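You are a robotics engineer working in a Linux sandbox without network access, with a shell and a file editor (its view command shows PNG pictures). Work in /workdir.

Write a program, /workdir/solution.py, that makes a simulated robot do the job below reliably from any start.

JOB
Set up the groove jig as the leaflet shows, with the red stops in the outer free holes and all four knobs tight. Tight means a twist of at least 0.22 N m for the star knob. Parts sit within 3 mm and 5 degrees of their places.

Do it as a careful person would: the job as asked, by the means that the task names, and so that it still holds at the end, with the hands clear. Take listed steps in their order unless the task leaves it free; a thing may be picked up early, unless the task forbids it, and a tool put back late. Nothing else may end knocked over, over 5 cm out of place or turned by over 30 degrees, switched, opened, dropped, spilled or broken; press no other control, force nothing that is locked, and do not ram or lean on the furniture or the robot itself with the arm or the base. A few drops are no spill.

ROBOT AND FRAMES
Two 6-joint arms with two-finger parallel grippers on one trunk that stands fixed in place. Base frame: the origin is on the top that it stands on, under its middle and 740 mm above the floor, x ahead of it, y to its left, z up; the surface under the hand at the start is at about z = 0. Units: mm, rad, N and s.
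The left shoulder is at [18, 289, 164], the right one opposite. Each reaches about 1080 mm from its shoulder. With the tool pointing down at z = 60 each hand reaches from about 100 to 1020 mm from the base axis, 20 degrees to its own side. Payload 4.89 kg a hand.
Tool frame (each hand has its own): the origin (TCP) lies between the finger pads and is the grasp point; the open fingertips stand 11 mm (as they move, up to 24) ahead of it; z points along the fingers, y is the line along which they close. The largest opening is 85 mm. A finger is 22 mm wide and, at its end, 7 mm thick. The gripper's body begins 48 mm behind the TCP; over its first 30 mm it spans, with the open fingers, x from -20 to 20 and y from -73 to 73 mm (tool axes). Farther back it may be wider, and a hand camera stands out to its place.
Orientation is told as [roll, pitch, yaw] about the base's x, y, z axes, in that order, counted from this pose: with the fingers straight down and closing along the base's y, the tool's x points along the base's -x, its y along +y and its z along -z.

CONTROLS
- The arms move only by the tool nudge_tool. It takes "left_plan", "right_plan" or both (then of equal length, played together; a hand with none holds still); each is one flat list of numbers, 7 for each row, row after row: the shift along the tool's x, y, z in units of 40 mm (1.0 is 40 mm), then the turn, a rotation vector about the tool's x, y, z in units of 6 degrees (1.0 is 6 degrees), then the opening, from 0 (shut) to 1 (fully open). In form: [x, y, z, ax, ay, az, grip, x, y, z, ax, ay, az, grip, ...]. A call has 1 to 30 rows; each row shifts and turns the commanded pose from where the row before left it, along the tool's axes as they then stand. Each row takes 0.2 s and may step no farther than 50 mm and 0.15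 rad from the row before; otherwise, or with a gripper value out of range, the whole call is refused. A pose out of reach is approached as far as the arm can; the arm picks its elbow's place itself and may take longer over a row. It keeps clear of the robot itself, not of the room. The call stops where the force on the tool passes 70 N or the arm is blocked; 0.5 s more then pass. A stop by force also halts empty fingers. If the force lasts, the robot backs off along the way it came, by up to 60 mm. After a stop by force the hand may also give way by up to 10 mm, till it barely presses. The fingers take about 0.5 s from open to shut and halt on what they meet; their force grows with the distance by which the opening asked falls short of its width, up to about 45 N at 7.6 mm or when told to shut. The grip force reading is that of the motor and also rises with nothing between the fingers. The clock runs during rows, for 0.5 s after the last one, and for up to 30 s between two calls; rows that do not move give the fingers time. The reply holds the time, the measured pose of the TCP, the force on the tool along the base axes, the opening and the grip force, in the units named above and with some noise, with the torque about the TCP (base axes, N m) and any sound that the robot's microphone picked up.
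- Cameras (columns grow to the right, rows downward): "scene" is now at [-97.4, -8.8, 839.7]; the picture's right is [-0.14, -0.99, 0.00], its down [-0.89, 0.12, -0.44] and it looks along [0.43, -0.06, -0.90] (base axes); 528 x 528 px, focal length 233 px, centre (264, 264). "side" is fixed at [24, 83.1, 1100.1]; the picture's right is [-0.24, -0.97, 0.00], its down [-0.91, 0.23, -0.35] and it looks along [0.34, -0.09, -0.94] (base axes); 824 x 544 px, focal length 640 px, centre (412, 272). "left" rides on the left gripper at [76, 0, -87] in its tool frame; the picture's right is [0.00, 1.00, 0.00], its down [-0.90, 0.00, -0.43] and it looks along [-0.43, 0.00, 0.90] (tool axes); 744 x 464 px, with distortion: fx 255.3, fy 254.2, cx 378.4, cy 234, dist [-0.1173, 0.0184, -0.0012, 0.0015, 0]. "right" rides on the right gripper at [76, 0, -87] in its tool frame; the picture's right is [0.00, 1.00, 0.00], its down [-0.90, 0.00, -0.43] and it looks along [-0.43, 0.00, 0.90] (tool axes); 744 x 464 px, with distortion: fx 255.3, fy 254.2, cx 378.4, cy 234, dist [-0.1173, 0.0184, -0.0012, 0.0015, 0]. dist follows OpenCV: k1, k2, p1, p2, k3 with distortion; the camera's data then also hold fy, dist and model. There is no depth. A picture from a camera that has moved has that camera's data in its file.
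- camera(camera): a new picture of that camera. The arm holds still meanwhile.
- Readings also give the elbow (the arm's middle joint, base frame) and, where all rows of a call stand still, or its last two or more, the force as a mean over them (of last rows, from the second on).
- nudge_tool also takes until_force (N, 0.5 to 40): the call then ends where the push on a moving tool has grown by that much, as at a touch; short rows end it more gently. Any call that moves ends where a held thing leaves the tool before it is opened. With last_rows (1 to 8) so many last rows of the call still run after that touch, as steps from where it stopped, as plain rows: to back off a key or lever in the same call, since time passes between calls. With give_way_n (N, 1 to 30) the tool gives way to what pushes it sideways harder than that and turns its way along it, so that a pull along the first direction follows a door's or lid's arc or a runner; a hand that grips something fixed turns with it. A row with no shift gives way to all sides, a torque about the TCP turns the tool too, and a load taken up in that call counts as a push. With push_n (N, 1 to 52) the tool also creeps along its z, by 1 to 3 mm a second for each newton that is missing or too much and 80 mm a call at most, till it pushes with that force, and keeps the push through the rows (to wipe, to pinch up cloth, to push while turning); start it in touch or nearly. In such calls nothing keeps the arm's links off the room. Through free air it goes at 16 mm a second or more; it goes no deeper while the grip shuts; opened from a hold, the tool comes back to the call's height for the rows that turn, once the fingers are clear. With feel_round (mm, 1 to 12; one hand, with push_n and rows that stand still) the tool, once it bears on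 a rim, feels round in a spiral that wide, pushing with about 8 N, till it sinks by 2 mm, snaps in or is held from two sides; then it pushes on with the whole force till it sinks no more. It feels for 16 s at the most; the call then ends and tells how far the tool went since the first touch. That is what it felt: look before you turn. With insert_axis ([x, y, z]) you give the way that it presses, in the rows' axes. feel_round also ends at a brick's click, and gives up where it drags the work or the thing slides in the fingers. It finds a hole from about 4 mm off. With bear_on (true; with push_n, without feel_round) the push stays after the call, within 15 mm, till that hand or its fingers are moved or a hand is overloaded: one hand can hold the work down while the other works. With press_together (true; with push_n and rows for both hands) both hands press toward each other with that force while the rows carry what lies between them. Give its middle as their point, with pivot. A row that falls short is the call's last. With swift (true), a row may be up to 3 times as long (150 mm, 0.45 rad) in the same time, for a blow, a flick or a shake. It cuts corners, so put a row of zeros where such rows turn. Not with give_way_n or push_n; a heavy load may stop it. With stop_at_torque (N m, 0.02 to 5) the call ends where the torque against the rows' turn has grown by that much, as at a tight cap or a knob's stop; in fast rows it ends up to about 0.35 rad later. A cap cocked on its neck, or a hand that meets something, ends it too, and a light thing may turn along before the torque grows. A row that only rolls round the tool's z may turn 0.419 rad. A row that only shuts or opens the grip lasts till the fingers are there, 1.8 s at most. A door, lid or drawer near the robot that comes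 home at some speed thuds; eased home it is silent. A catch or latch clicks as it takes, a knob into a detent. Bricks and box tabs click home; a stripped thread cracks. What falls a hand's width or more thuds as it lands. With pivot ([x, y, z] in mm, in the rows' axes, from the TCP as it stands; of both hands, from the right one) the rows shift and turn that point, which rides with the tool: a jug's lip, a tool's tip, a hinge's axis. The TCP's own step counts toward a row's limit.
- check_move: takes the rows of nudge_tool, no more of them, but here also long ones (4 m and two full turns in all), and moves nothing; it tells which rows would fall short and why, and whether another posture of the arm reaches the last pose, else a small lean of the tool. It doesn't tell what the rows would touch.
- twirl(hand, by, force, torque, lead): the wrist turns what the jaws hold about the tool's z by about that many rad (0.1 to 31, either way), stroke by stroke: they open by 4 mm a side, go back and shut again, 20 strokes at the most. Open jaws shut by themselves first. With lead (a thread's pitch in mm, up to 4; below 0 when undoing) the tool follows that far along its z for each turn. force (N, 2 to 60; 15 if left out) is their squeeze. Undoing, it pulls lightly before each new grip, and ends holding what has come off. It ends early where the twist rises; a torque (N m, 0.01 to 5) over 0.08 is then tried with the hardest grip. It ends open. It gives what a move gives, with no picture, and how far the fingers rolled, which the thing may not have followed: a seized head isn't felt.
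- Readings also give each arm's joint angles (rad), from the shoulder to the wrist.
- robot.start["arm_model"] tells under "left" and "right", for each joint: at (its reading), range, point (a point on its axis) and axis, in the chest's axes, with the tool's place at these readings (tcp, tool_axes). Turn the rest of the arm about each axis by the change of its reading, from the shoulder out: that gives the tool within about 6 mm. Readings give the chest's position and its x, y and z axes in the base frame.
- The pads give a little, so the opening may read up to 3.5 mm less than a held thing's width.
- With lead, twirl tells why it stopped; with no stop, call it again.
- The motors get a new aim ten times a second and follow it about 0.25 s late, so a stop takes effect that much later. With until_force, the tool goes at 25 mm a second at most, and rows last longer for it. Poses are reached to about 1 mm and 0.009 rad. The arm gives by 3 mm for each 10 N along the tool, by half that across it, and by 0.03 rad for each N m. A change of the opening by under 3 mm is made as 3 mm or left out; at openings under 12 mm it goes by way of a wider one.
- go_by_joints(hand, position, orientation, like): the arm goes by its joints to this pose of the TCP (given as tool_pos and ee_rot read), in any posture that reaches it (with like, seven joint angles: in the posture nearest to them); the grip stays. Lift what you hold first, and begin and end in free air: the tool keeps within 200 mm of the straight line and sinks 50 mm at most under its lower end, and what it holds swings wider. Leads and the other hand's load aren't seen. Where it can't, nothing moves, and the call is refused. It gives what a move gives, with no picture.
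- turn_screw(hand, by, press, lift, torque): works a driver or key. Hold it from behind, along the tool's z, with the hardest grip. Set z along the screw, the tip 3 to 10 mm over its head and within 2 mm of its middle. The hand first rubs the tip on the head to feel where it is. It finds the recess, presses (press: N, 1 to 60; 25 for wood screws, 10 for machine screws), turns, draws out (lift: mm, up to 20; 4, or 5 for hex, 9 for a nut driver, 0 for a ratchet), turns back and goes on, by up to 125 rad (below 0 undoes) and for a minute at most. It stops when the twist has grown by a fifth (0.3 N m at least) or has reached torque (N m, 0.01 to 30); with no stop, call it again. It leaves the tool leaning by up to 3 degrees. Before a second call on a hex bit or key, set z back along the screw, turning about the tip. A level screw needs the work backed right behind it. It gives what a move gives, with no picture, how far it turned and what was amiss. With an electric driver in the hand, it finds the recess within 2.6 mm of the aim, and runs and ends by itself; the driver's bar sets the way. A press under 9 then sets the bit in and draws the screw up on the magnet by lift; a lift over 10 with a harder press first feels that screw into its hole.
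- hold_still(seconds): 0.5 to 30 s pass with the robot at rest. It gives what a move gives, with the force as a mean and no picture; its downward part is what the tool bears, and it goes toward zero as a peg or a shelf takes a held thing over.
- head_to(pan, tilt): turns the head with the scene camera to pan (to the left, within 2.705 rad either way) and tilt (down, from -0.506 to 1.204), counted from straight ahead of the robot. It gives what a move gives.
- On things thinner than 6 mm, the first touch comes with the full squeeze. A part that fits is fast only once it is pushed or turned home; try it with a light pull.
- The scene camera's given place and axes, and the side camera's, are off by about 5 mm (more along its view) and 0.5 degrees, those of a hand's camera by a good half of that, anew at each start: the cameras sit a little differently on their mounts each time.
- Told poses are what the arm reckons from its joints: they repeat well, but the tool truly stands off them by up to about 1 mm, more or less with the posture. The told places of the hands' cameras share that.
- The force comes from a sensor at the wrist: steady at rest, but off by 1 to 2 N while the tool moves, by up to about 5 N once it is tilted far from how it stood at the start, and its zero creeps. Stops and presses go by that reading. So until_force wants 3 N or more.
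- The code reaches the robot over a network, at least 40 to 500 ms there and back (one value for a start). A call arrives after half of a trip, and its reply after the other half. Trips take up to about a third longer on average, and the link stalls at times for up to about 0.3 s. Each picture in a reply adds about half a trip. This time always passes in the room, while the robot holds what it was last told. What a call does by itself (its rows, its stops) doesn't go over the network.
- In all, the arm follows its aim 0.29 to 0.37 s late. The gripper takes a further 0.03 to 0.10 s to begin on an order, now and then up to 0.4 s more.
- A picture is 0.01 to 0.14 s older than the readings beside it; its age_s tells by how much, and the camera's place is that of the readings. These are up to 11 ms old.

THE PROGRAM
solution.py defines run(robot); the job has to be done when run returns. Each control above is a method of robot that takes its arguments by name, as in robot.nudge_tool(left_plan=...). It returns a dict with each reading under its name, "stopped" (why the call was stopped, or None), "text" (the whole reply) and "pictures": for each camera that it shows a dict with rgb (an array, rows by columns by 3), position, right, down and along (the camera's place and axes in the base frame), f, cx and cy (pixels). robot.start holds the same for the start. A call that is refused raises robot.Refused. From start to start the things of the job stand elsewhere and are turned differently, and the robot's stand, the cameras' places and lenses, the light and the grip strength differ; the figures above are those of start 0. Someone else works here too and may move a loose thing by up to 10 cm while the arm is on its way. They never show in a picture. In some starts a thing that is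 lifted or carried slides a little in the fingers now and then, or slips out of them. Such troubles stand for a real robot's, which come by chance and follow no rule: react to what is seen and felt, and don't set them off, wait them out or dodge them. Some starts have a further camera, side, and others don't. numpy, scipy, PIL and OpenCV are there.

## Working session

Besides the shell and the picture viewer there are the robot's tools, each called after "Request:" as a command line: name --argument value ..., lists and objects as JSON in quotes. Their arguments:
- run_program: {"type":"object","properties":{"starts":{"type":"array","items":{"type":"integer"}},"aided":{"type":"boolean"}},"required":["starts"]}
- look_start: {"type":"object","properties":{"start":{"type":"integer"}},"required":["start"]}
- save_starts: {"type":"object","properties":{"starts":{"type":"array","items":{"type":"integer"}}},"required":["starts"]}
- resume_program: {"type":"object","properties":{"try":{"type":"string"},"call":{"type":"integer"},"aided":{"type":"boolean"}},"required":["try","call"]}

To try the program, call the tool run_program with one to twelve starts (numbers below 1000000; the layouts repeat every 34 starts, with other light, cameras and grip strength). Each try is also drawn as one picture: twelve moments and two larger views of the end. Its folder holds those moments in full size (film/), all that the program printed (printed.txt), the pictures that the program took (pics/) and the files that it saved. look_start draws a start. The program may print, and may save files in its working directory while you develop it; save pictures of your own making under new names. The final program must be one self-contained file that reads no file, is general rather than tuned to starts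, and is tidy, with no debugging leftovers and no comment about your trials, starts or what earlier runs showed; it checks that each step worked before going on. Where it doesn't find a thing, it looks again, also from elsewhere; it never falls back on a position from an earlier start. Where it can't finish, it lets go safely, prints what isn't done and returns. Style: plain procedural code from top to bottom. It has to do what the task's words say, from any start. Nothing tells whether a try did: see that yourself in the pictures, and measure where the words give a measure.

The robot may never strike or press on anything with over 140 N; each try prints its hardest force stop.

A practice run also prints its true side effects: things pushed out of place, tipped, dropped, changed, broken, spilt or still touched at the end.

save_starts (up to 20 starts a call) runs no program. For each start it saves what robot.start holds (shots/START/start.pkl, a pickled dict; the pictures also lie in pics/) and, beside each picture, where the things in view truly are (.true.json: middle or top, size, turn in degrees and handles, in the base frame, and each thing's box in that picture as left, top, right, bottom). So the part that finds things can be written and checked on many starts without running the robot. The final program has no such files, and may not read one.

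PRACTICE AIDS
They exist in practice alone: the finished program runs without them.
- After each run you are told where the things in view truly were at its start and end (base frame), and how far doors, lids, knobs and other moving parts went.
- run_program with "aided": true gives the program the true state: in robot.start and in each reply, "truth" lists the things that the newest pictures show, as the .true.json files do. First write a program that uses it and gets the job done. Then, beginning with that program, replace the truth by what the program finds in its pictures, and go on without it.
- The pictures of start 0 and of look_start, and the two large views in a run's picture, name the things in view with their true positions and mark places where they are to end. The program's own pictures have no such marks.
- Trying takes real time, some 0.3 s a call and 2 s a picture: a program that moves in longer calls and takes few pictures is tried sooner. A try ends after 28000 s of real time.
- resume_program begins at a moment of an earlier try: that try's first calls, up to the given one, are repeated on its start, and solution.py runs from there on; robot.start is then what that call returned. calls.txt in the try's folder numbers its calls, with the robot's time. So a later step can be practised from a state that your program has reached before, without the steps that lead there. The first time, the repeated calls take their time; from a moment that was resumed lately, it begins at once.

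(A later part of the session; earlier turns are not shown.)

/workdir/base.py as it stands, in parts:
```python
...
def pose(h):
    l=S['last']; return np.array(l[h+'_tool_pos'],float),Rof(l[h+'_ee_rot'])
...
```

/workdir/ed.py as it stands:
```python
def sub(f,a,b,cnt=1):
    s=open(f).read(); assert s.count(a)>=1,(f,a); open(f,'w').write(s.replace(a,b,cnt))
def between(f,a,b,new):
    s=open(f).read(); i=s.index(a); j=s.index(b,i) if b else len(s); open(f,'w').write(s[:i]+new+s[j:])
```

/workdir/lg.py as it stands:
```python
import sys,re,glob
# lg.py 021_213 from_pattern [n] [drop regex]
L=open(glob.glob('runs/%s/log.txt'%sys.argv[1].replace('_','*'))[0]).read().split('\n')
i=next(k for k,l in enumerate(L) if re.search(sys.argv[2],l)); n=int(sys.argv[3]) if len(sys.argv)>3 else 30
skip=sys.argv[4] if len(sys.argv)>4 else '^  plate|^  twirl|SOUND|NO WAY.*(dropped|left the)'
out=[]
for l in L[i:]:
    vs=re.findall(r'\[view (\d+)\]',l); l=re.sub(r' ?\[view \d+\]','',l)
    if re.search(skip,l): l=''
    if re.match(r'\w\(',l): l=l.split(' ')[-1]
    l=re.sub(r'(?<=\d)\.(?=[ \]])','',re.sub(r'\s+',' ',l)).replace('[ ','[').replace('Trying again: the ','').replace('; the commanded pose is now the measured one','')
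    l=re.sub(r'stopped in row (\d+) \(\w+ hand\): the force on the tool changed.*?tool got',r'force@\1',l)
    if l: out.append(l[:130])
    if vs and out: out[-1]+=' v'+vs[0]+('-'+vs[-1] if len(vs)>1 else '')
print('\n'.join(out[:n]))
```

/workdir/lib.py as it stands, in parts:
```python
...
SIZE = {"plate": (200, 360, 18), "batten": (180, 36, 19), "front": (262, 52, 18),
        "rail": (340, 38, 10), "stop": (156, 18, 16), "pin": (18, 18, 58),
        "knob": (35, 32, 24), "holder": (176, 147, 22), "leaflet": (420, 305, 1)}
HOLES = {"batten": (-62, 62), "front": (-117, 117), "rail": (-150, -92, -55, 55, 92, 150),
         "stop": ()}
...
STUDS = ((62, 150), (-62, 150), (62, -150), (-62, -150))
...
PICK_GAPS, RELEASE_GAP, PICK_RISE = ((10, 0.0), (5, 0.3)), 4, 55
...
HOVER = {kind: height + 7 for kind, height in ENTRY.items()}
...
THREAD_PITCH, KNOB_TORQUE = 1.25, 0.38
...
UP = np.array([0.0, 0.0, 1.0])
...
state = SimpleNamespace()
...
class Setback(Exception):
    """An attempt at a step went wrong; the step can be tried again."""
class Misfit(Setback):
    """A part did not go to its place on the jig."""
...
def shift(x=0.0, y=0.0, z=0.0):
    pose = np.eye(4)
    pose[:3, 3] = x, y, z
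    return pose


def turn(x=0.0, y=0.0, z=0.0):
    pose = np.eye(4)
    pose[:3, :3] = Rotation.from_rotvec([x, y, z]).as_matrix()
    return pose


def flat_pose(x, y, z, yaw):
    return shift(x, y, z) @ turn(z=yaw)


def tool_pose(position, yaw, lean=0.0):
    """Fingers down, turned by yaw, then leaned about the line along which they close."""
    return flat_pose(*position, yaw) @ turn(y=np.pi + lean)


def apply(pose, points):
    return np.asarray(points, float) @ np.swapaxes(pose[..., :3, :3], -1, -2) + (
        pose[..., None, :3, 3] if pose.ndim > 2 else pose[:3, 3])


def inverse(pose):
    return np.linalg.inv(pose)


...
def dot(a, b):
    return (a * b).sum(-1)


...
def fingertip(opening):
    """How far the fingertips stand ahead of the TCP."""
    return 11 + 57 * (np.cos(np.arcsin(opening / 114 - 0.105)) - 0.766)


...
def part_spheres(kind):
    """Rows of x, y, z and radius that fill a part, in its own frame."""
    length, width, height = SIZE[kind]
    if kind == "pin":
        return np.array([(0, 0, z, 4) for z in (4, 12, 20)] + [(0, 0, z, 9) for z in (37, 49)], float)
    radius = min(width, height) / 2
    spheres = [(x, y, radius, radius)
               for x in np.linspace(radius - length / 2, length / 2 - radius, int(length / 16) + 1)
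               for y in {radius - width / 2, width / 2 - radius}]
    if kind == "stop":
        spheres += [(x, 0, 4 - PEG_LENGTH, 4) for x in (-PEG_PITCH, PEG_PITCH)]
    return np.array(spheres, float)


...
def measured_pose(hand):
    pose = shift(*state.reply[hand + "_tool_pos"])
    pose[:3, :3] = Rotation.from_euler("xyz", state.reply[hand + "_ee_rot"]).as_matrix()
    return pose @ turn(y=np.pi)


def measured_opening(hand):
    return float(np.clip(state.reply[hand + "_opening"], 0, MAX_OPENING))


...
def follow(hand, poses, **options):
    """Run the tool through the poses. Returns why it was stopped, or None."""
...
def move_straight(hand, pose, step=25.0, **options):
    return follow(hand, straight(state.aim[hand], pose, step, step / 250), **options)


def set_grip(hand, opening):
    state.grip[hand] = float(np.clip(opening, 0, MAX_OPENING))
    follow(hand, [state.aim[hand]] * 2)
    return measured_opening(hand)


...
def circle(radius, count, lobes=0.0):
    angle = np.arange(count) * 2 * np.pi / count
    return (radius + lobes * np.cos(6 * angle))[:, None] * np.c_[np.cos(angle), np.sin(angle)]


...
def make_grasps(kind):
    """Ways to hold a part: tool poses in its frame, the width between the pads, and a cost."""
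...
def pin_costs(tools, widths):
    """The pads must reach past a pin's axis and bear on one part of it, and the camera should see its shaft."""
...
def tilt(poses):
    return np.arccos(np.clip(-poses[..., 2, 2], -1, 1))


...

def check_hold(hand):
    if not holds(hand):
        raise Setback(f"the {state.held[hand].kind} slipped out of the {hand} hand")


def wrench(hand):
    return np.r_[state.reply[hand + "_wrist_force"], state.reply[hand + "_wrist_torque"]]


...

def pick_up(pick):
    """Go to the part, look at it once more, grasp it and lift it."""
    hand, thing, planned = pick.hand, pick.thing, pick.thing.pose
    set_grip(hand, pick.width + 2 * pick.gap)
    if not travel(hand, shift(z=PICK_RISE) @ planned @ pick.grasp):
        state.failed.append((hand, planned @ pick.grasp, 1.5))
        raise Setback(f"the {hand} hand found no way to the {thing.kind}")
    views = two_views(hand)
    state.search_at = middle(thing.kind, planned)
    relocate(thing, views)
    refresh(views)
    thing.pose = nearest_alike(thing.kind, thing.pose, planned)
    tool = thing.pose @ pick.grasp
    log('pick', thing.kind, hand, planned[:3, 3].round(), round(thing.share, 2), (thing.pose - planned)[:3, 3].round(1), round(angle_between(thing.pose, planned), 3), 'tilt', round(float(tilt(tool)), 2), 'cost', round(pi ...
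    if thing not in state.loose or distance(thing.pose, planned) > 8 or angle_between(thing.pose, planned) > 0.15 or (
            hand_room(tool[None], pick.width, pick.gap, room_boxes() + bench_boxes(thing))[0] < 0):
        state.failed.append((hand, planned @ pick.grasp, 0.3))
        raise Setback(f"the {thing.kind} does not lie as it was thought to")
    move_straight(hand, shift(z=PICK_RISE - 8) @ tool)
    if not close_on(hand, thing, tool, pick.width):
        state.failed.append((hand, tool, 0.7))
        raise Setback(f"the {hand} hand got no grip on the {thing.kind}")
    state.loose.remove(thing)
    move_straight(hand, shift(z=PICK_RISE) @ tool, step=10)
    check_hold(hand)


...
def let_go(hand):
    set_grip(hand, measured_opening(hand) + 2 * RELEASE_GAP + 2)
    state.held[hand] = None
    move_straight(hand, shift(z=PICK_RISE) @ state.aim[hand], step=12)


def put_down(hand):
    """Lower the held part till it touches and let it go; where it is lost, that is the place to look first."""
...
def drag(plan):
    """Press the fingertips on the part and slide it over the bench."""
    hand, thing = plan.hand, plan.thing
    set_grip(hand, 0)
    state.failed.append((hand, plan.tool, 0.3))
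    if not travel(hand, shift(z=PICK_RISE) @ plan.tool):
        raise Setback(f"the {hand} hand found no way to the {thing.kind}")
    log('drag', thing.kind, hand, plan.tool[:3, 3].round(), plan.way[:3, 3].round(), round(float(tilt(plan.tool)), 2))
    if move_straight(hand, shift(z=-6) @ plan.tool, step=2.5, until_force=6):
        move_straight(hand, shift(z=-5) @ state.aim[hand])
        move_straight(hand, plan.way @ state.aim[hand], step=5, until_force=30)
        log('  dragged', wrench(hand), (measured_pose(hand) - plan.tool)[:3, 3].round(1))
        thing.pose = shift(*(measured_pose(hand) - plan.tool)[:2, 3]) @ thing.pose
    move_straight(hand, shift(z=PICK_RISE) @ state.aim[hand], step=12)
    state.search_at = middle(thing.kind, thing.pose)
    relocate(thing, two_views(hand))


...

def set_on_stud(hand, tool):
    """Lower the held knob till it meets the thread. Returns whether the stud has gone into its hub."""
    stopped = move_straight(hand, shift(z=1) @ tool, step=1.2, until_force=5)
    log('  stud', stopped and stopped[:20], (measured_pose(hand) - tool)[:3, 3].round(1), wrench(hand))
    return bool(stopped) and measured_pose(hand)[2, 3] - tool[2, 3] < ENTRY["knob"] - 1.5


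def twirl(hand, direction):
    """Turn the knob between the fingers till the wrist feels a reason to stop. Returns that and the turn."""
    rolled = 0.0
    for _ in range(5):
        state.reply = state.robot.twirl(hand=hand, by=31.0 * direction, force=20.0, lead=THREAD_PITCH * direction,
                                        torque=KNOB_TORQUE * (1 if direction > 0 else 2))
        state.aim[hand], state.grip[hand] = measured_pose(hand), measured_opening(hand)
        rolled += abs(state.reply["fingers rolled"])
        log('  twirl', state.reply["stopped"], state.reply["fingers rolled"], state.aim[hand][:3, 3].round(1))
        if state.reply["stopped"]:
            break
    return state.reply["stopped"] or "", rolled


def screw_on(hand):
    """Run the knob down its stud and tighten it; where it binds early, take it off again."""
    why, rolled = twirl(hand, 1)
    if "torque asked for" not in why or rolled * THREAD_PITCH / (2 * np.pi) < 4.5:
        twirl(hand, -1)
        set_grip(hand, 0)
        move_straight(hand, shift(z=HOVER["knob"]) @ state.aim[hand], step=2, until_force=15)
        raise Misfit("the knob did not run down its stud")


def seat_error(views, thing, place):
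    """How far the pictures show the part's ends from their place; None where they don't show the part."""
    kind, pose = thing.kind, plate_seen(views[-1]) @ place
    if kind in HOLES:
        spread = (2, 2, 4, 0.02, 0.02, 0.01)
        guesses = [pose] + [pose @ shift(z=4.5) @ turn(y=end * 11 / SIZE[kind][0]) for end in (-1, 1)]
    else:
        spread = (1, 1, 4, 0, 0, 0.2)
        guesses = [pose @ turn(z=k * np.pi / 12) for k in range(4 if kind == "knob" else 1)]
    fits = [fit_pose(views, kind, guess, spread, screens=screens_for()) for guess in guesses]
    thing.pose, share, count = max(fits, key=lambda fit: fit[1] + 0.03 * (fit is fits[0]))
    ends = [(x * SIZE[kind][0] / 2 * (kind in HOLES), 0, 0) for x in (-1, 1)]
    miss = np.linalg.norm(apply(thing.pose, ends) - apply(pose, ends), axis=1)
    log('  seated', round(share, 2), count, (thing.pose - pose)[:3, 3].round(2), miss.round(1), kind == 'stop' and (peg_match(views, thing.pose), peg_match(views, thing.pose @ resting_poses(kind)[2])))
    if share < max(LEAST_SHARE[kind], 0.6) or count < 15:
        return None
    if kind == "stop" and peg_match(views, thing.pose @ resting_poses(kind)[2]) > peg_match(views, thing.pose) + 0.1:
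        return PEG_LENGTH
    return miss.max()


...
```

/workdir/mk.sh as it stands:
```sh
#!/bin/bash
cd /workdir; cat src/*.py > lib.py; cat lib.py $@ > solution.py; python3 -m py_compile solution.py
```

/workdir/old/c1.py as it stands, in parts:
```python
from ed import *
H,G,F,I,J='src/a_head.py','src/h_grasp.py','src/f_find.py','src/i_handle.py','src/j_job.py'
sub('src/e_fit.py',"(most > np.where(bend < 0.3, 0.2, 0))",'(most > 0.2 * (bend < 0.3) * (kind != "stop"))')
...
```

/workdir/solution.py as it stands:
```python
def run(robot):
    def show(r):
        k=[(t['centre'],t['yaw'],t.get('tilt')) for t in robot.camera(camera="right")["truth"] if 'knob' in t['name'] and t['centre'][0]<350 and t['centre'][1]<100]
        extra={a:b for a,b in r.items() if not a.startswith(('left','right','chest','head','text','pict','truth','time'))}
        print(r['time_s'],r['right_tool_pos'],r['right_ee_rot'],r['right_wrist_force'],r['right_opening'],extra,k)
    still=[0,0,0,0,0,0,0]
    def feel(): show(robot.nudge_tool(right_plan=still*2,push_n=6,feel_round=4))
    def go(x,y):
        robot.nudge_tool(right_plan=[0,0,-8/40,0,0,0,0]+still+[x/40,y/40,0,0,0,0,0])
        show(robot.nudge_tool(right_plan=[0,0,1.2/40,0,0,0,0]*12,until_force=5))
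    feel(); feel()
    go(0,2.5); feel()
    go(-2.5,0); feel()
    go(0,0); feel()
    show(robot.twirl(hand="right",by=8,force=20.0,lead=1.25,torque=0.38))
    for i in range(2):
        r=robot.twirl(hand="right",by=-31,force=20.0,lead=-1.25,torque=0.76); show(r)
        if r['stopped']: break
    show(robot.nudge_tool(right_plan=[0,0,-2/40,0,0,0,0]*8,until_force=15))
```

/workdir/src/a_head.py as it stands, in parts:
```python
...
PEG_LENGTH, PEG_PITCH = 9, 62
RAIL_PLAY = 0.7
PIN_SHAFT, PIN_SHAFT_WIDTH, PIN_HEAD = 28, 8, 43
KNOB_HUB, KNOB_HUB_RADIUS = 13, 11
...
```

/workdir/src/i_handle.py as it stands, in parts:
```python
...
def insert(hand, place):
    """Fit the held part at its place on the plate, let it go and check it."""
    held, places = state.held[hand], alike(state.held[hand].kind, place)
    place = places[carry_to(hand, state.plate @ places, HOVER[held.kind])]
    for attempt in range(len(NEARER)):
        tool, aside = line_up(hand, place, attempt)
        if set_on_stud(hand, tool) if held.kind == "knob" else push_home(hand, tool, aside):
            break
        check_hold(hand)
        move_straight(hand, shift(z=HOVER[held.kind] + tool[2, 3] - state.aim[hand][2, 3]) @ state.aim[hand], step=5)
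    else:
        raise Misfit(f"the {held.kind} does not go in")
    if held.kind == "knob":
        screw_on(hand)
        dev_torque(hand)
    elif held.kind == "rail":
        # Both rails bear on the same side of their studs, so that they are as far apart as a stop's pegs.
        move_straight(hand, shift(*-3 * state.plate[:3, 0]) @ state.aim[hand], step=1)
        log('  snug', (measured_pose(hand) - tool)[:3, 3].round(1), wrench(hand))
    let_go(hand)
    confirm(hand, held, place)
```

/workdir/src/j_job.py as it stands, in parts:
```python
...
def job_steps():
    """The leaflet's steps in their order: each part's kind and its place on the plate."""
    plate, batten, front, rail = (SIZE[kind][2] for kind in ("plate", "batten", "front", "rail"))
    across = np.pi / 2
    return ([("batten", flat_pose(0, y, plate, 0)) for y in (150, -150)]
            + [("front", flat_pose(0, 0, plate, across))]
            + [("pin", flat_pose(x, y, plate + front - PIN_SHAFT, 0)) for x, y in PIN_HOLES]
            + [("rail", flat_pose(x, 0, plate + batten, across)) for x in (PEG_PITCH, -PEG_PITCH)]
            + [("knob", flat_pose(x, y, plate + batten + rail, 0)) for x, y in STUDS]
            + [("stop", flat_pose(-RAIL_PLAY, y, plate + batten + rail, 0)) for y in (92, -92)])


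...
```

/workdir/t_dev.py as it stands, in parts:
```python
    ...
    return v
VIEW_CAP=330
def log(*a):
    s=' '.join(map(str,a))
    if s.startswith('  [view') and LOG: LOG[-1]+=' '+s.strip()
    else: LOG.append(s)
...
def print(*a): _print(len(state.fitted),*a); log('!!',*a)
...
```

```bash
cd /workdir && cat > /tmp/p.py <<'E'
from ed import *
f='src/i_handle.py'
# twirl moves up, next to picking
s=open(f).read(); i=s.index('def twirl('); j=s.index('def screw_on('); tw=s[i:j]; open(f,'w').write(s[:i]+s[j:])
sub(f,'def pick_up(pick):',tw+'''def lift(hand, height):
    """Raise the held part; where something holds it down, let it go."""
    held = state.held[hand]
    stopped = move_straight(hand, shift(z=height) @ state.aim[hand], step=5, until_force=25)
    check_hold(hand)
    if stopped and "force" in stopped:
        put_down(hand)
        raise Setback(f"the {held.kind} is caught on something")


def pick_up(pick):''')
sub(f,'''    move_straight(hand, shift(z=PICK_RISE) @ tool, step=10)
    check_hold(hand)
''','''    spot = apply(inverse(state.plate), thing.pose[:3, 3])[:2]
    if thing.kind == "knob" and np.linalg.norm(spot - STUDS, axis=1).min() < 5:
        twirl(hand, -1)
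        set_grip(hand, 0)
    lift(hand, PICK_RISE)
''')
between(f,'def set_on_stud(','def seat_error(','''def stud_holds(hand):
    """Whether the stud has gone into the held knob's hub, so that it pushes back from both sides."""
    here, pushes = state.aim[hand], []
    for side in (2, -2, 0):
        move_straight(hand, here @ shift(y=side), step=1.5)
        pushes.append(wrench(hand)[:3] @ here[:3, 1])
    log('  sides', np.round(pushes, 1), wrench(hand)[:3])
    return pushes[1] - pushes[0] > 7


def set_on_stud(hand, tool):
    """Lower the held knob onto the stud; where it lands on its rim, circle under a light push till it drops on."""
    stopped = move_straight(hand, shift(z=1) @ tool, step=1.2, until_force=5)
    log('  stud', stopped and stopped[:20], (measured_pose(hand) - tool)[:3, 3].round(1), wrench(hand))
    if not stopped:
        return False
    if stud_holds(hand):
        return True
    pressed = shift(z=-3.5) @ state.aim[hand]
    follow(hand, [pressed, *(shift(x, y) @ pressed for x, y in circle(2, 14)), pressed], until_force=35)
    log('  circled', (measured_pose(hand) - tool)[:3, 3].round(1), wrench(hand))
    move_straight(hand, measured_pose(hand))
    return stud_holds(hand)


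def screw_on(hand):
    """Run the knob down its stud and tighten it."""
    why, rolled = twirl(hand, 1)
    if "torque asked for" not in why or rolled * THREAD_PITCH / (2 * np.pi) < 4.5:
        set_grip(hand, SIZE["knob"][0] + 2 * RELEASE_GAP)
        let_go(hand)
        raise Misfit("the knob did not run down its stud")


''')
sub(f,'''        check_hold(hand)
        move_straight(hand, shift(z=HOVER[held.kind] + tool[2, 3] - state.aim[hand][2, 3]) @ state.aim[hand], step=5)
''','''        check_hold(hand)
        lift(hand, HOVER[held.kind] + tool[2, 3] - state.aim[hand][2, 3])
''')
sub(f,'plan.way @ state.aim[hand], step=5, until_force=30)','plan.way @ state.aim[hand], step=3, until_force=25)')
f='src/h_grasp.py'
sub(f,'''    if kind == "pin":
        grasps.costs += pin_costs(grasps.poses, grasps.widths)
    return grasps
''','''    grasps.costs += pin_costs(grasps.poses, grasps.widths) if kind == "pin" else bite_costs(kind, grasps)
    return grasps


def bite_costs(kind, grasps):
    """The pads must reach well over a part's edge."""
    length, width, height = SIZE[kind]
    corners = apply(grasps.poses, [(-11, 0, 0), (11, 0, 0)]) + (
        grasps.poses[:, :3, 2] * fingertip(grasps.widths)[:, None] - UP * height / 2)[:, None]
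    inward = np.cross(grasps.poses[:, :3, 1], (1, 0, 0)) if kind in HOLES else UP + 0 * corners[:, 0]
    inward *= np.sign(dot(inward, grasps.poses[:, :3, 2]) + 1e-9)[:, None]
    bite = dot(corners, inward[:, None]).max(1) + np.abs(inward) @ (0, width / 2, height / 2)
    return np.maximum(7.5 - bite, 0) ** 2 / 6
''')
E
PYTHONPATH=. python3 /tmp/p.py; ./mk.sh t_dev.py; python3 -c "
from lib import *
for k in ('rail','knob','stop','batten'):
    g=make_grasps(k); b=bite_costs(k,g); i=np.flatnonzero(tilt(g.poses)<.01)[:8]; print(k,len(b),(b>0).mean().round(2),b[i].round(2),g.costs[i].round(2))
"
```

```text
rail 1872 0.09 [0.   0.   0.   0.   0.   0.38 2.04 5.04] [0.   0.15 0.25 0.35 0.45 0.92 2.69 5.79]
knob 6912 0.03 [0.   0.   0.   0.   0.   0.04 1.04 3.38] [0.   0.15 0.25 0.35 0.45 0.59 1.69 4.12]
stop 5824 0.03 [0.   0.   0.   0.   0.   0.   0.04 1.04] [0.45 0.6  0.7  0.8  0.9  1.   1.14 2.24]
batten 7488 0.0 [0.   0.   0.   0.   0.   0.   0.   0.17] [0.   0.15 0.25 0.35 0.45 0.55 0.65 0.92]
```

```bash
cd /workdir && cat > /tmp/p.py <<'E'
from ed import *
f='src/h_grasp.py'
between(f,'def make_grasps(','def pin_costs(','''def grasp_frames(kind):
    """Places to hold a part by: a frame in it, its width there, its height above that frame, and a cost."""
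    length, width, height = SIZE[kind]
    if kind == "pin":
        return [(shift(z=z) @ turn(z=k * np.pi / 8), across, height - z, cost) for k in range(16)
                for z, across, cost in ((PIN_HEAD, width, 0), (33, width, 1), (9, PIN_SHAFT_WIDTH, 1))]
    if kind == "knob":
        return [(shift(z=18) @ turn(z=k * np.pi / 12), length if k % 4 else width, height - 18, 0.8 * (k % 4 > 0))
                for k in range(24)]
    sides = range(4) if kind in ("batten", "stop") else (0,)
    best_offset = -27 if kind in ("front", "stop") else 0
    return [(shift(offset, 0, height / 2) @ turn(x=side * np.pi / 2) @ turn(z=flip), (width, height)[side % 2],
             (height, width)[side % 2] / 2, abs(offset * np.cos(flip) - best_offset) / 60)
            for side, flip, offset in product(sides, (0, np.pi), (0, 14, -14, 27, -27, 45, -45, 62, -62))
            if not (kind == "stop" and side % 2 and abs(offset) > 30)]


def make_grasps(kind):
    """Ways to hold a part: tool poses in its frame, the width between the pads, and a cost."""
    most = {"pin": 150, "knob": 180}.get(kind, 60)
    lean, depth = np.array(list(product(np.radians(range(-most, most + 1, 10)), (12, 9, 7, 5, 3, 1, -1, -3)))).T
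    holds = np.array([tool_pose((0, 0, 0), 0, angle) @ shift(z=deep) for angle, deep in zip(lean, depth)])
    poses, widths, costs = [], [], []
    for frame, across, top, cost in grasp_frames(kind):
        bite = top + depth * np.abs(np.cos(lean)) + 11 * np.abs(np.sin(lean))
        poses.append(frame @ holds @ shift(z=-fingertip(across)))
        widths.append(np.full(len(holds), across))
        costs.append(cost + (12 - depth) / 20 + np.maximum(7.5 - bite, 0) ** 2 / 6)
    poses, widths, costs = map(np.concatenate, (poses, widths, costs))
    return SimpleNamespace(poses=poses, widths=widths, costs=costs + (pin_costs(poses, widths) if kind == "pin" else 0))


''')
E
PYTHONPATH=. python3 /tmp/p.py; cat t_grp.py t_drop.py; cat runs/025_*/log.txt | grep -E "^  snug" | head -5;  for s in 342 345 359 361 373 367 341 355 368 363 371; do awk '/^# .* stop/{f=1} f' runs/025_start$s/log.txt | grep -E "^  (holes|lower|seated)" | sed 's/ \[view.*//; s/(np.*//' | awk '/holes/{h=$0} /lower/{n++} /seated/{print n, h, $0; n=0}'; done
```

```text
DROP_GROUPS=[('pin','knob'),('knob','stop'),('pin','stop'),('pin','rail','stop')]; DROPS={'stop':2}

import random
RND=random.Random(); KINDS=RND.choice(DROP_GROUPS); ARM=[0]; DONE=set()
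_follow,_carry,_ds=follow,carry_to,do_step
def carry_to(hand,places,hover):
    n=len(state.fitted); ARM[0]=state.held[hand].kind in KINDS and hover>0 and sum(k[0]==n for k in DONE)<DROPS.get(state.held[hand].kind,1)
    try: return _carry(hand,places,hover)
    finally: ARM[0]=0
def follow(hand,poses,**o):
    t=state.held[hand]
    if ARM[0] and t and len(poses)>4:
        ARM[0]=0; DONE.add((len(state.fitted),len(DONE))); i=int(len(poses)*RND.uniform(0.25,1)); i=min(max(i,1),len(poses)-2)
        if i>26: _follow(hand,poses[:i-20]); poses=poses[i-20:]; i=20
        rows=rows_for(hand,poses[:i+2])
        for k in (i,i+1): rows[7*k+6]=(t.width+25)/85
        state.reply=state.robot.nudge_tool(**{hand+'_plan':rows}); state.aim[hand]=measured_pose(hand)
        log('DROP',t.kind,middle(t.kind,poses[i]@t.in_hand).round(),'plate',state.plate[:2,3].round())
        _follow(hand,[state.aim[hand]@shift(z=-25)]); set_grip(hand,0); return 'dropped'
    return _follow(hand,poses,**o)
def do_step(kind,place):
    order=list(NEEDED)
    if order.index(kind)>max(order.index(k) for k in KINDS): raise Failure('end of test')
    _ds(kind,place)
  snug [-0.6 -0.1  0.8] [ 5.8  -2.4  -3.9   0.1  -0.1  -0.05] [view 51] [view 52]
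  snug [-0.8 -0.6  0.8] [ 6.   -1.1  -4.3  -0.09 -0.11 -0.11] [view 57] [view 58]
  snug [-0.7  0.6  0.6] [ 6.6  -0.7  -4.5   0.02 -0.12  0.11] [view 51] [view 52]
  snug [-1.1  0.3  0.3] [ 7.1  -0.4  -4.8   0.01 -0.05  0.11] [view 59] [view 60]
  snug [-0.7  0.3  1. ] [ 5.8   1.1  -3.4  -0.2   0.   -0.01] [view 51] [view 52]
1   holes [67, 69] [[0.1, -0.3], [0.8, 0.3]]   seated 0.84 75 [ 0.48  0.41 -0.07] [0.7 0.6] 
1   holes [34, 97] [[0.2, 0.5], [-0.4, 0.6]]   seated 0.85 90 [ 0.62  0.56 -0.36] [0.8 1.1] 
1   holes [77, 77] [[0.7, -1.4], [0.6, -0.6]]   seated 0.96 84 [ 0.91 -0.43 -0.8 ] [1.1 1.6] 
1   holes [52, 53] [[-0.0, -0.2], [0.0, -0.4]]   seated 0.94 82 [ 0.61 -0.3  -0.37] [0.7 1. ] 
1   holes [77, 77] [[0.9, -1.3], [0.5, -0.4]]   seated 0.87 77 [ 0.81  0.07 -0.36] [0.8 1. ] 
1   holes [45, 58] [[-0.3, 0.1], [-0.1, 0.4]]   seated 0.79 71 [-0.18  0.39 -0.13] [0.3 0.6] 
7   holes [75, 77] [[0.5, 0.4], [0.3, 0.7]]   seated 0.98 87 [ 0.29  0.26 -1.31] [1.4 1.4] 
1   holes [47, 57] [[0.2, 1.5], [-0.3, 0.7]]   seated 0.96 85 [ 0.69  0.6  -1.05] [1.7 1.1] 
1   holes [78, 77] [[0.4, -0.1], [0.5, 0.3]]   seated 0.95 84 [ 0.52  0.34 -0.7 ] [0.7 1.2] 
1   holes [46, 52] [[0.5, 0.9], [0.4, 0.9]]   seated 0.94 84 [ 1.11  0.54 -1.13] [1.9 1.4] 
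1   holes [76, 77] [[0.7, -1.4], [0.6, 0.6]]   seated 0.93 82 [ 0.52  0.31 -0.63] [0.9 0.9] 
1   holes [49, 57] [[0.3, -0.0], [0.3, 1.2]]   seated 0.94 81 [ 0.96  0.47 -0.52] [1.5 1. ] 
1   holes [73, 76] [[0.3, -0.2], [0.5, -0.4]]   seated 0.94 84 [ 1.3  0.  -1.1] [1.7 1.7] 
1   holes [48, 54] [[0.6, 1.5], [0.4, 0.2]]   seated 0.94 84 [ 0.99  0.29 -0.88] [1.1 1.7] 
1   holes [80, 78] [[0.4, 0.0], [0.3, -0.6]]   seated 0.99 90 [ 0.46 -0.37 -1.02] [1.2 1.2] 
1   holes [41, 57] [[0.7, 1.2], [0.4, -0.3]]   seated 0.96 86 [ 0.77  0.01 -1.3 ] [1.5 1.6] 
1   holes [75, 78] [[0.3, -0.3], [0.6, -0.2]]   seated 0.97 85 [ 0.77  0.05 -0.38] [0.8 1.2] 
1   holes [44, 57] [[0.8, 1.1], [0.5, 0.4]]   seated 0.95 84 [ 1.12  0.58 -0.64] [1.2 1.6] 
1   holes [78, 78] [[0.4, -0.3], [0.3, 0.5]]   seated 0.97 85 [ 0.96  0.67 -0.31] [1.2 1.3] 
1   holes [17, 92] [[0.0, 0.2], [0.0, 1.1]]   seated 0.91 86 [ 0.58  0.71 -0.44] [1.1 1. ] 
1   holes [77, 78] [[0.4, -0.1], [0.9, 0.1]]   seated 0.95 84 [ 1.3   0.61 -0.77] [1.4 1.9] 
1   holes [38, 49] [[0.2, 0.9], [0.5, 0.7]]   seated 0.97 86 [ 0.85  0.26 -1.  ] [1.3 1.4] 
```

```bash
cd /workdir && cat > /tmp/p.py <<'E'
from ed import *
sub('src/a_head.py','RAIL_PLAY = 0.7\n','')
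sub('src/j_job.py','flat_pose(-RAIL_PLAY, y,','flat_pose(0, y,')
sub('src/i_handle.py','for side in (2, -2, 0):','for side in (3, -3, 0):')
sub('src/i_handle.py','shift(*-3 * state.plate[:3, 0])','shift(*-4 * state.plate[:3, 0])')
E
PYTHONPATH=. python3 /tmp/p.py; cat > t_knob.py <<'E'

import random
KR=random.Random(); _sos,_tw=set_on_stud,twirl; FAKED=[0]
def set_on_stud(hand,tool):
    a=KR.uniform(0,6.3); r=KR.choice([0,1.2,1.8,2.4,3]); d=shift(r*np.cos(a),r*np.sin(a)); log('INJECT',r,(inverse(tool)@d@tool)[:2,3].round(1))
    move_straight(hand,d@state.aim[hand]); return _sos(hand,d@tool)
def twirl(hand,direction):
    if direction>0 and len(state.fitted)==8 and not FAKED[0]:
        FAKED[0]=1
        if KR.random()<.5: _tw(hand,1); log('FAKE full'); return 'fake',0
        state.reply=state.robot.twirl(hand=hand,by=9.,force=20.,lead=1.25,torque=.38); state.aim[hand],state.grip[hand]=measured_pose(hand),measured_opening(hand); log('FAKE part'); return 'fake',0
    return _tw(hand,direction)
E
./mk.sh t_dev.py t_knob.py; python3 sim.py 3 19 28
```

```text
3 bR1.7/30 rL1.5 kR1.0 relay(kR0.3/10>463,-374;3s) kR0.9 relay(kR2.0/40>242,-178;5s) relay(kR1.5/30>454,-374;3s) 24
19 relay(bR7.4/60>198,-158;0s) bR1.0/20 pR0.5/10 rL1.2/20 relay(kR1.3/30>473,-372;3s) 18
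28 clear:pR0.3 bR0.5/10 bR0.5/10 pR4.0/50 relay(pR0.6>299,-272;1s) pR3.4/40 rL0.7/10 rL1.5 kL1.4 relay(kR1.1/30>342,-364;3s) relay(kR2.2/30>339,-572;2s) 19
```

Request:
run_program --starts '[374,380,381,382,384,386]' --aided true

```text
start 374: the program ran to its end; ended at 1854 s after 584 calls; force stops 0; side effects: none; picture: runs/029_start374/film.png
truly, at the start (base frame, mm): drawer front middle [439.0, 369.0, 9.0], turned -169.0 degrees; jig batten middle [202.0, -264.0, 10.0], turned -81.0 degrees; guide rail middle [269.0, 199.0, 5.0], turned -7.0 degrees; end stop middle [496.0, -286.0, 26.0], turned -90.0 degrees; index pin middle [463.0, 35.0, 29.0], turned -97.0 degrees; jig batten middle [281.0, -331.0, 10.0], turned -90.0 degrees; guide rail middle [410.0, 274.0, 5.0], turned -1.0 degrees; end stop middle [496.0, -336.0, 26.0], turned -90.0 degrees; index pin middle [424.0, -562.0, 29.0], turned -120.0 degrees; star knob middle [448.0, -461.0, 12.0], turned 70.0 degrees; star knob middle [333.0, -455.0, 12.0], turned 162.0 degrees; star knob middle [210.0, -522.0, 12.0], turned -120.0 degrees; star knob middle [276.0, -408.0, 12.0], turned -87.0 degrees; leaflet middle [583.0, -26.0, 133.0], turned -90.0 degrees
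truly, at the end (base frame, mm): drawer front middle [346.0, -26.0, 27.0], turned 90.0 degrees; jig batten middle [346.0, -176.0, 27.0], turned -90.0 degrees; guide rail middle [283.0, -26.0, 42.0], turned -90.0 degrees; end stop middle [346.0, -118.0, 50.0], turned -90.0 degrees; index pin middle [346.0, 91.0, 37.0], turned -96.0 degrees; jig batten middle [346.0, 123.0, 27.0], turned -90.0 degrees; guide rail middle [407.0, -26.0, 42.0], turned -90.0 degrees; end stop middle [345.0, 66.0, 50.0], turned -90.0 degrees; index pin middle [346.0, -143.0, 37.0], turned -39.0 degrees; star knob middle [284.0, 124.0, 59.0], turned 152.0 degrees; star knob middle [408.0, 124.0, 59.0], turned -145.0 degrees; star knob middle [284.0, -176.0, 59.0], turned -53.0 degrees; star knob middle [408.0, -176.0, 59.0], turned 133.0 degrees
0 Trying again: the batten slipped out of the right hand.
8 Trying again: the knob did not run down its stud.
13 The jig is set up, with all four knobs tight.

start 380: the program ran to its end; ended at 2031 s after 676 calls; force stops 0; side effects: none; picture: runs/029_start380/film.png
truly, at the start (base frame, mm): drawer front middle [396.0, 397.0, 9.0], turned -4.0 degrees; jig batten middle [181.0, -75.0, 10.0], turned -142.0 degrees; guide rail middle [368.0, 545.0, 5.0], turned 16.0 degrees; end stop middle [546.0, -236.0, 26.0], turned -90.0 degrees; index pin middle [240.0, -513.0, 29.0], turned -30.0 degrees; jig batten middle [390.0, -400.0, 10.0], turned 0.0 degrees; guide rail middle [263.0, 267.0, 5.0], turned 169.0 degrees; end stop middle [546.0, -286.0, 26.0], turned -90.0 degrees; index pin middle [281.0, -298.0, 29.0], turned -175.0 degrees; star knob middle [221.0, -287.0, 12.0], turned -80.0 degrees; star knob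 middle [321.0, -496.0, 12.0], turned -74.0 degrees; star knob middle [608.0, -408.0, 12.0], turned 86.0 degrees; star knob middle [223.0, -409.0, 12.0], turned 105.0 degrees; leaflet middle [611.0, 69.0, 133.0], turned -91.0 degrees
truly, at the end (base frame, mm): drawer front middle [396.0, 23.0, 27.0], turned -90.0 degrees; jig batten middle [396.0, -126.0, 27.0], turned 90.0 degrees; guide rail middle [457.0, 24.0, 42.0], turned -90.0 degrees; end stop middle [395.0, -68.0, 50.0], turned 90.0 degrees; index pin middle [396.0, -93.0, 37.0], turned 168.0 degrees; jig batten middle [396.0, 175.0, 27.0], turned 90.0 degrees; guide rail middle [333.0, 24.0, 42.0], turned 90.0 degrees; end stop middle [396.0, 116.0, 50.0], turned -90.0 degrees; index pin middle [396.0, 141.0, 37.0], turned -130.0 degrees; star knob middle [458.0, -126.0, 59.0], turned -158.0 degrees; star knob middle [458.0, 174.0, 59.0], turned 0.0 degrees; star knob middle [334.0, 174.0, 59.0], turned 29.0 degrees; star knob middle [334.0, -126.0, 59.0], turned 123.0 degrees
4 Trying again: the pin does not lie as it was thought to.
4 Trying again: the pin does not lie as it was thought to.
8 Trying again: the knob did not run down its stud.
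12 Trying again: the stop slipped out of the right hand.
13 The jig is set up, with all four knobs tight.

start 381: the program ran to its end; ended at 2041 s after 667 calls; force stops 0; side effects: none; picture: runs/029_start381/film.png
truly, at the start (base frame, mm): drawer front middle [272.0, 500.0, 9.0], turned -145.0 degrees; jig batten middle [234.0, -107.0, 10.0], turned -154.0 degrees; guide rail middle [301.0, 259.0, 5.0], turned 10.0 degrees; end stop middle [546.0, -236.0, 26.0], turned -90.0 degrees; index pin middle [312.0, -506.0, 29.0], turned -21.0 degrees; jig batten middle [328.0, -354.0, 10.0], turned -19.0 degrees; guide rail middle [386.0, 338.0, 5.0], turned 0.0 degrees; end stop middle [546.0, -286.0, 26.0], turned -90.0 degrees; index pin middle [416.0, -226.0, 29.0], turned 167.0 degrees; star knob middle [188.0, -332.0, 12.0], turned -126.0 degrees; star knob middle [420.0, -411.0, 12.0], turned 164.0 degrees; star knob middle [492.0, -521.0, 12.0], turned -78.0 degrees; star knob middle [649.0, -409.0, 12.0], turned 54.0 degrees; leaflet middle [628.0, 30.0, 133.0], turned -89.0 degrees
truly, at the end (base frame, mm): drawer front middle [397.0, 24.0, 27.0], turned 90.0 degrees; jig batten middle [397.0, -126.0, 27.0], turned 90.0 degrees; guide rail middle [333.0, 23.0, 42.0], turned -90.0 degrees; end stop middle [396.0, -68.0, 50.0], turned -90.0 degrees; index pin middle [396.0, -93.0, 37.0], turned 44.0 degrees; jig batten middle [396.0, 174.0, 27.0], turned -90.0 degrees; guide rail middle [457.0, 24.0, 42.0], turned -90.0 degrees; end stop middle [395.0, 115.0, 50.0], turned -90.0 degrees; index pin middle [396.0, 141.0, 37.0], turned -155.0 degrees; star knob middle [458.0, -126.0, 59.0], turned -154.0 degrees; star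 knob middle [458.0, 174.0, 59.0], turned -144.0 degrees; star knob middle [334.0, -126.0, 59.0], turned -62.0 degrees; star knob middle [334.0, 174.0, 59.0], turned 32.0 degrees
0 Trying again: the batten slipped out of the right hand.
2 Trying again: the left hand got no grip on the front.
2 Trying again: the front does not lie as it was thought to.
5 Trying again: the rail slipped out of the left hand.
8 Trying again: the knob has slid in the fingers.
8 Trying again: the knob did not run down its stud.
13 The jig is set up, with all four knobs tight.

start 382: the program ran to its end; ended at 1797 s after 608 calls; force stops 0; side effects: none; picture: runs/029_start382/film.png
truly, at the start (base frame, mm): drawer front middle [375.0, 405.0, 9.0], turned -81.0 degrees; jig batten middle [164.0, -238.0, 10.0], turned -107.0 degrees; guide rail middle [318.0, 139.0, 5.0], turned 7.0 degrees; end stop middle [546.0, -336.0, 26.0], turned -90.0 degrees; index pin middle [294.0, -539.0, 29.0], turned -101.0 degrees; jig batten middle [342.0, -364.0, 10.0], turned 100.0 degrees; guide rail middle [471.0, 229.0, 5.0], turned -2.0 degrees; end stop middle [490.0, -538.0, 13.0], turned -155.0 degrees; index pin middle [700.0, -355.0, 29.0], turned 29.0 degrees; star knob middle [203.0, -599.0, 12.0], turned 99.0 degrees; star knob middle [238.0, -475.0, 12.0], turned -125.0 degrees; star knob middle [401.0, -627.0, 12.0], turned 13.0 degrees; star knob middle [339.0, -449.0, 12.0], turned -2.0 degrees; leaflet middle [628.0, -57.0, 133.0], turned -89.0 degrees
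truly, at the end (base frame, mm): drawer front middle [396.0, -76.0, 27.0], turned 90.0 degrees; jig batten middle [395.0, -225.0, 27.0], turned 90.0 degrees; guide rail middle [333.0, -75.0, 42.0], turned -90.0 degrees; end stop middle [396.0, 17.0, 50.0], turned -90.0 degrees; index pin middle [396.0, 41.0, 37.0], turned -4.0 degrees; jig batten middle [396.0, 75.0, 27.0], turned 90.0 degrees; guide rail middle [457.0, -75.0, 42.0], turned -90.0 degrees; end stop middle [395.0, -167.0, 50.0], turned -90.0 degrees; index pin middle [396.0, -193.0, 37.0], turned 46.0 degrees; star knob middle [458.0, -226.0, 59.0], turned 128.0 degrees; star knob middle [334.0, -226.0, 59.0], turned -85.0 degrees; star knob middle [334.0, 74.0, 59.0], turned 147.0 degrees; star knob middle [458.0, 74.0, 59.0], turned 70.0 degrees
5 Trying again: the left hand got no grip on the rail.
5 Trying again: the rail does not lie as it was thought to.
8 Trying again: the knob did not run down its stud.
13 The jig is set up, with all four knobs tight.

start 384: the program ran to its end; ended at 1597 s after 611 calls; force stops 0; side effects: none; picture: runs/029_start384/film.png
truly, at the start (base frame, mm): drawer front middle [363.0, 471.0, 9.0], turned -168.0 degrees; jig batten middle [137.0, 5.0, 10.0], turned 46.0 degrees; guide rail middle [289.0, 253.0, 5.0], turned 10.0 degrees; end stop middle [546.0, -236.0, 26.0], turned -90.0 degrees; index pin middle [305.0, -434.0, 29.0], turned -65.0 degrees; jig batten middle [230.0, -246.0, 10.0], turned -157.0 degrees; guide rail middle [463.0, 357.0, 5.0], turned -5.0 degrees; end stop middle [546.0, -286.0, 26.0], turned -90.0 degrees; index pin middle [341.0, -551.0, 29.0], turned -140.0 degrees; star knob middle [320.0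, -349.0, 12.0], turned -98.0 degrees; star knob middle [396.0, -484.0, 12.0], turned -99.0 degrees; star knob middle [697.0, -354.0, 12.0], turned -41.0 degrees; star knob middle [495.0, -473.0, 12.0], turned 57.0 degrees; leaflet middle [626.0, 31.0, 133.0], turned -90.0 degrees
truly, at the end (base frame, mm): drawer front middle [396.0, 24.0, 27.0], turned 90.0 degrees; jig batten middle [396.0, 174.0, 27.0], turned -90.0 degrees; guide rail middle [334.0, 24.0, 42.0], turned -90.0 degrees; end stop middle [396.0, -68.0, 50.0], turned -90.0 degrees; index pin middle [396.0, 141.0, 37.0], turned 10.0 degrees; jig batten middle [397.0, -126.0, 27.0], turned 90.0 degrees; guide rail middle [457.0, 24.0, 42.0], turned -90.0 degrees; end stop middle [396.0, 116.0, 50.0], turned -90.0 degrees; index pin middle [396.0, -93.0, 37.0], turned -40.0 degrees; star knob middle [458.0, 174.0, 59.0], turned 155.0 degrees; star knob middle [334.0, 174.0, 59.0], turned -26.0 degrees; star knob middle [334.0, -126.0, 59.0], turned -82.0 degrees; star knob middle [458.0, -126.0, 59.0], turned 97.0 degrees
8 Trying again: the knob did not run down its stud.
13 The jig is set up, with all four knobs tight.

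start 386: the program ran to its end; ended at 1840 s after 599 calls; force stops 0; side effects: none; picture: runs/029_start386/film.png
truly, at the start (base frame, mm): drawer front middle [281.0, 487.0, 9.0], turned 20.0 degrees; jig batten middle [143.0, -18.0, 10.0], turned 34.0 degrees; guide rail middle [367.0, 277.0, 5.0], turned -2.0 degrees; end stop middle [546.0, -236.0, 26.0], turned -90.0 degrees; index pin middle [456.0, -433.0, 29.0], turned 4.0 degrees; jig batten middle [256.0, -235.0, 10.0], turned -56.0 degrees; guide rail middle [386.0, 338.0, 5.0], turned 0.0 degrees; end stop middle [546.0, -286.0, 26.0], turned -90.0 degrees; index pin middle [393.0, -236.0, 29.0], turned 81.0 degrees; star knob middle [252.0, -409.0, 12.0], turned -87.0 degrees; star knob middle [522.0, -419.0, 12.0], turned 166.0 degrees; star knob middle [245.0, -482.0, 12.0], turned -51.0 degrees; star knob middle [598.0, -467.0, 12.0], turned -44.0 degrees; leaflet middle [633.0, 24.0, 133.0], turned -90.0 degrees
truly, at the end (base frame, mm): drawer front middle [395.0, 24.0, 27.0], turned 90.0 degrees; jig batten middle [396.0, 174.0, 27.0], turned -90.0 degrees; guide rail middle [457.0, 24.0, 42.0], turned -90.0 degrees; end stop middle [396.0, -68.0, 50.0], turned -90.0 degrees; index pin middle [396.0, -93.0, 37.0], turned 47.0 degrees; jig batten middle [396.0, -126.0, 27.0], turned -90.0 degrees; guide rail middle [333.0, 24.0, 42.0], turned -90.0 degrees; end stop middle [396.0, 117.0, 50.0], turned -90.0 degrees; index pin middle [396.0, 141.0, 37.0], turned 122.0 degrees; star knob middle [334.0, 174.0, 59.0], turned 158.0 degrees; star knob middle [458.0, 174.0, 59.0], turned 50.0 degrees; star knob middle [334.0, -126.0, 59.0], turned 4.0 degrees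; star knob middle [458.0, -126.0, 59.0], turned -2.0 degrees
8 Trying again: the knob did not run down its stud.
13 The jig is set up, with all four knobs tight.
```

```bash
cd /workdir && cat runs/029_*/log.txt | grep -E "^(INJECT|FAKE|  stud|  sides|  circled|  twirl (the|it))" | sed -E 's/ \[view.*//; s/stopped in row [0-9]+ \([a-z]*//; s/the twist at the wrist rose to the torque asked for.*/TIGHT/; s/it has come off.*held/OFF/; s/  +/ /g; s/(stud \[[^]]*\]).*/\1/; s/(sides \[[^]]*\]).*/\1/' | awk '/INJECT/{printf "\n"} {printf "%s",$0}' | cut -c1-220; echo; for s in 381 382; do grep -B1 -A4 "NO GRASP" runs/029_start$s/log.txt | cut -c1-170; done; python3 lg.py 029_381 'slid in' 3;  grep -B5 "slid in" runs/029_start381/log.txt | cut -c1-150
```

```text
INJECT 0 [0. 0.] stud [0.1 0.6 7.4] sides [-5.7 9.2 3.9] twirl TIGHT
INJECT 1.2 [-0. -1.2] stud [-0.4 1.9 8.1] sides [-1.1 19.6 8.5] twirl TIGHTFAKE full twirl OFF -12.566 [284.3 124. 90.3]
INJECT 2.4 [-0.7 -2.3] stud [ 0.4 -0.7 8.5] sides [-0.7 22.3 9.4] twirl TIGHT
INJECT 1.8 [-1.7 0.7] stud [-0.6 -0.6 9.5] sides [-8.1 5. -0.6] twirl TIGHT
INJECT 2.4 [-0.2 2.4] stud [ 1.1 -1.7 8. ] sides [-16.5 5.4 -5.6] twirl TIGHT
INJECT 3 [ 1. -2.8] stud [0.4 0.1 8.3] sides [-0.6 -0.3 -0.7] circled [0.3 3.4 7.7] [ 0.2 11. 4.3 0.39 0.15 0. ] sides [-5.9 6.8 -0.5] twirl TIGHT
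INJECT 3 [3. 0.2] stud [ 0.7 -0.5 8.3] sides [-0.4 -0.7 -0.8] circled [ 0.9 -0.5 8.3] [ 2.2 -2.3 6.5 0.02 0.04 0.01] sides [-0.3 -0.4 -0.3]
INJECT 1.2 [-1.1 0.4] stud [ 0.1 -0.3 6.7] sides [-15. 6.5 -1.4]FAKE part twirl OFF -11.868 [334.3 174.2 87.5]
INJECT 3 [2.5 1.7] stud [-0.1 0.2 8.1] sides [0.6 0.9 0.2] circled [ 0.4 -0.2 7.9] [ 0.9 -1.9 6.7 -0.12 -0.05 -0.01] sides [0.2 0.5 0.2]
INJECT 3 [-2.8 -1.2] stud [0.3 0.1 7.7] sides [-4.1 10.8 4.7] twirl TIGHT
INJECT 1.2 [0.7 1. ] stud [ 0.6 -0.5 7.3] sides [-7.2 5.6 -0.3] twirl TIGHT
INJECT 1.2 [ 0.8 -0.9] stud [ 0.5 -0.2 7.4] sides [-0.9 -0.3 -0.8] circled [1. 2.1 6.8] [ 0.3 8.3 7.1 0.26 0.06 -0.02] sides [-11. 9.5 2.7] twirl TIGHT
INJECT 0 [ 0. -0.] stud [0.4 0.1 7.1] sides [-7.2 6.2 -0.1] twirl TIGHT
INJECT 3 [-2.9 0.6] stud [-0.1 0. 8. ] sides [-0.4 0.1 0.1] circled [-2.5 -0.8 6.8] [-8.8 -4.3 7.9 0.23 -0.14 0.01] sides [-12.5 9.8 0.4] twirl TIGHTFAKE full twirl OFF -12.566 [332.9 174.3 89.2]
INJECT 1.8 [-0. -1.8] stud [1.1 0.2 7.7] sides [-5.6 12.3 5.8] twirl TIGHT
INJECT 1.8 [1.3 1.2] stud [-0.6 -0.5 8.5] sides [0.1 0.7 0. ] circled [ 1.6 -1.8 6.8] [ 6.4 -2. 4.2 -0.15 0.12 0. ] sides [-8.7 9.1 0.9] twirl TIGHT
INJECT 2.4 [ 0.4 -2.4] stud [1.4 0.3 8.3] sides [ 1.4 20.1 10.8] twirl TIGHT
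INJECT 0 [ 0. -0.] stud [0.2 0.1 6.8] sides [-6.1 10.2 0.2] twirl TIGHT
INJECT 0 [ 0. -0.] stud [0.1 0.1 7.4] sides [-5.3 10.9 2.1]FAKE part twirl OFF -12.043 [333.4 74.5 89.2]
INJECT 1.2 [-0.3 -1.2] stud [ 0.1 -0.2 6.6] sides [-11.9 12.3 -1.3] twirl TIGHT
INJECT 2.4 [-1.1 2.1] stud [ 0.3 -2.1 8.1] sides [-16.5 3.1 -7.4] twirl TIGHT
INJECT 2.4 [2.2 1. ] stud [ 0.6 -0.6 8.6] sides [-0.9 -0.7 -0.5] circled [ 1.8 -1. 7.8] [ 4. -5.2 6.7 0. -0.05 0.04] sides [-11. 9.5 0.1] twirl TIGHT
INJECT 2.4 [-2.4 0.3] stud [-0.2 -0.6 8.5] sides [-7.7 5.8 1.1] twirl TIGHT
INJECT 1.2 [1. 0.7] stud [1.5 0.2 7.6] sides [-9.5 9.6 1.4]FAKE part twirl OFF -11.868 [333.9 172.9 89.6]
INJECT 1.8 [-1. 1.5] stud [-0.1 -1. 9.1] sides [-12.5 3.2 -4.8] twirl TIGHT
INJECT 1.2 [ 1.2 -0. ] stud [ 1.2 -0.1 6.8] sides [-8.5 8.9 0.6] twirl TIGHT
INJECT 3 [2.6 1.5] stud [ 0.2 -0.6 8.6] sides [-0.1 -0.2 -0.7] circled [2.1 1.1 7.4] [ 5. 6. 2.9 0.08 -0.07 -0.01] sides [-8.9 7.7 0.3] twirl TIGHT
INJECT 0 [-0. 0.] stud [0.4 0.1 7.3] sides [-3.7 9.1 2.5] twirl TIGHT
INJECT 3 [-0.9 -2.9] stud [0.6 0.2 8.2] sides [ 7. 21.4 12.2] twirl TIGHTFAKE full twirl OFF -12.566 [333.9 174.3 89.3]
INJECT 2.4 [2.4 0.5] stud [-0.4 0.5 8.5] sides [-1.4 -1.2 -1.2] circled [ 2.3 -0.3 7.2] [ 4.2 -4. 4.3 0.12 -0.18 0. ] sides [-11.3 12.8 -1.1] twirl TIGHT
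INJECT 1.8 [-1.5 1. ] stud [-0.1 -1.1 6.9] sides [-10.5 10.6 -3.4] twirl TIGHT
INJECT 3 [-2.1 2.2] stud [ 0.3 -2.3 7.3] sides [-15.8 6. -2.9] twirl TIGHT

pick front left [271. 499.   0.] 0.98 [1.1 0.1 0. ] 0.0 tilt 0.17 cost 0.97
  NO GRASP stopped in row 12 (left hand): the force on the tool changed by as much as was asked; the commanded pose now lies on the row's line, as far along as the tool g
!! Trying again: the left hand got no grip on the front. [view 37] [view 38]
pick front left [272. 499.   0.] 0.93 [ 84.  -15.6  -0. ] 0.03 tilt 0.17 cost 1.14
!! Trying again: the front does not lie as it was thought to. [view 39] [view 40]
pick front left [356. 484.   0.] 0.98 [ 0.8 -0.2  0. ] 0.0 tilt 0.0 cost 0.32
pick rail left [472. 229.   0.] 1.0 [ 0.1 -0.5 -0.1] 0.001 tilt 0.0 cost 0.5
  NO GRASP stopped in row 12 (left hand): the force on the tool changed by as much as was asked; the commanded pose now lies on the row's line, as far along as the tool g
!! Trying again: the left hand got no grip on the rail. [view 50] [view 51]
pick rail left [472. 228.   0.] 0.94 [85.  44.6  0. ] 0.002 tilt 0.0 cost 1.2
!! Trying again: the rail does not lie as it was thought to. [view 52] [view 53]
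pick rail left [557. 273.   0.] 0.99 [0.  0.1 0. ] 0.0 tilt 0.0 cost 0.5
!! knob has slid in the fingers. v85
 held 0.58 0.58 [0.44 -0.21 -0.4 ] [0 0.01 -0.001]
 put down [256.5 138.5 12.1] True v86-87
  grasp 31.9 [-0.1  0.1 -0.8] [0.2, 0.1, 1.8] [view 83]
  held 0.92 0.92 [-1.09  0.15 -2.31] [-0.    -0.005 -0.001]
  plate 0.0 0 [0. 0. 0.] 0.0 [view 84]
  held 0.77 0.77 [-0.67 -0.18 -1.96] [ 0.    -0.005  0.001]
  plate 0.0 0 [0. 0. 0.] 0.0
!! Trying again: the knob has slid in the fingers. [view 85]
```

```bash
cd /workdir; cp -r src old/src_029; echo "DROP_GROUPS=[('pin','knob'),('knob','stop'),('batten','front','pin','stop'),('pin','rail','stop')]; DROPS={}" > t_grp.py; sed -i 's/^VIEW_CAP=330/VIEW_CAP=420/' t_dev.py; ./mk.sh t_dev.py t_grp.py t_drop.py
```

```text
(no output)
```

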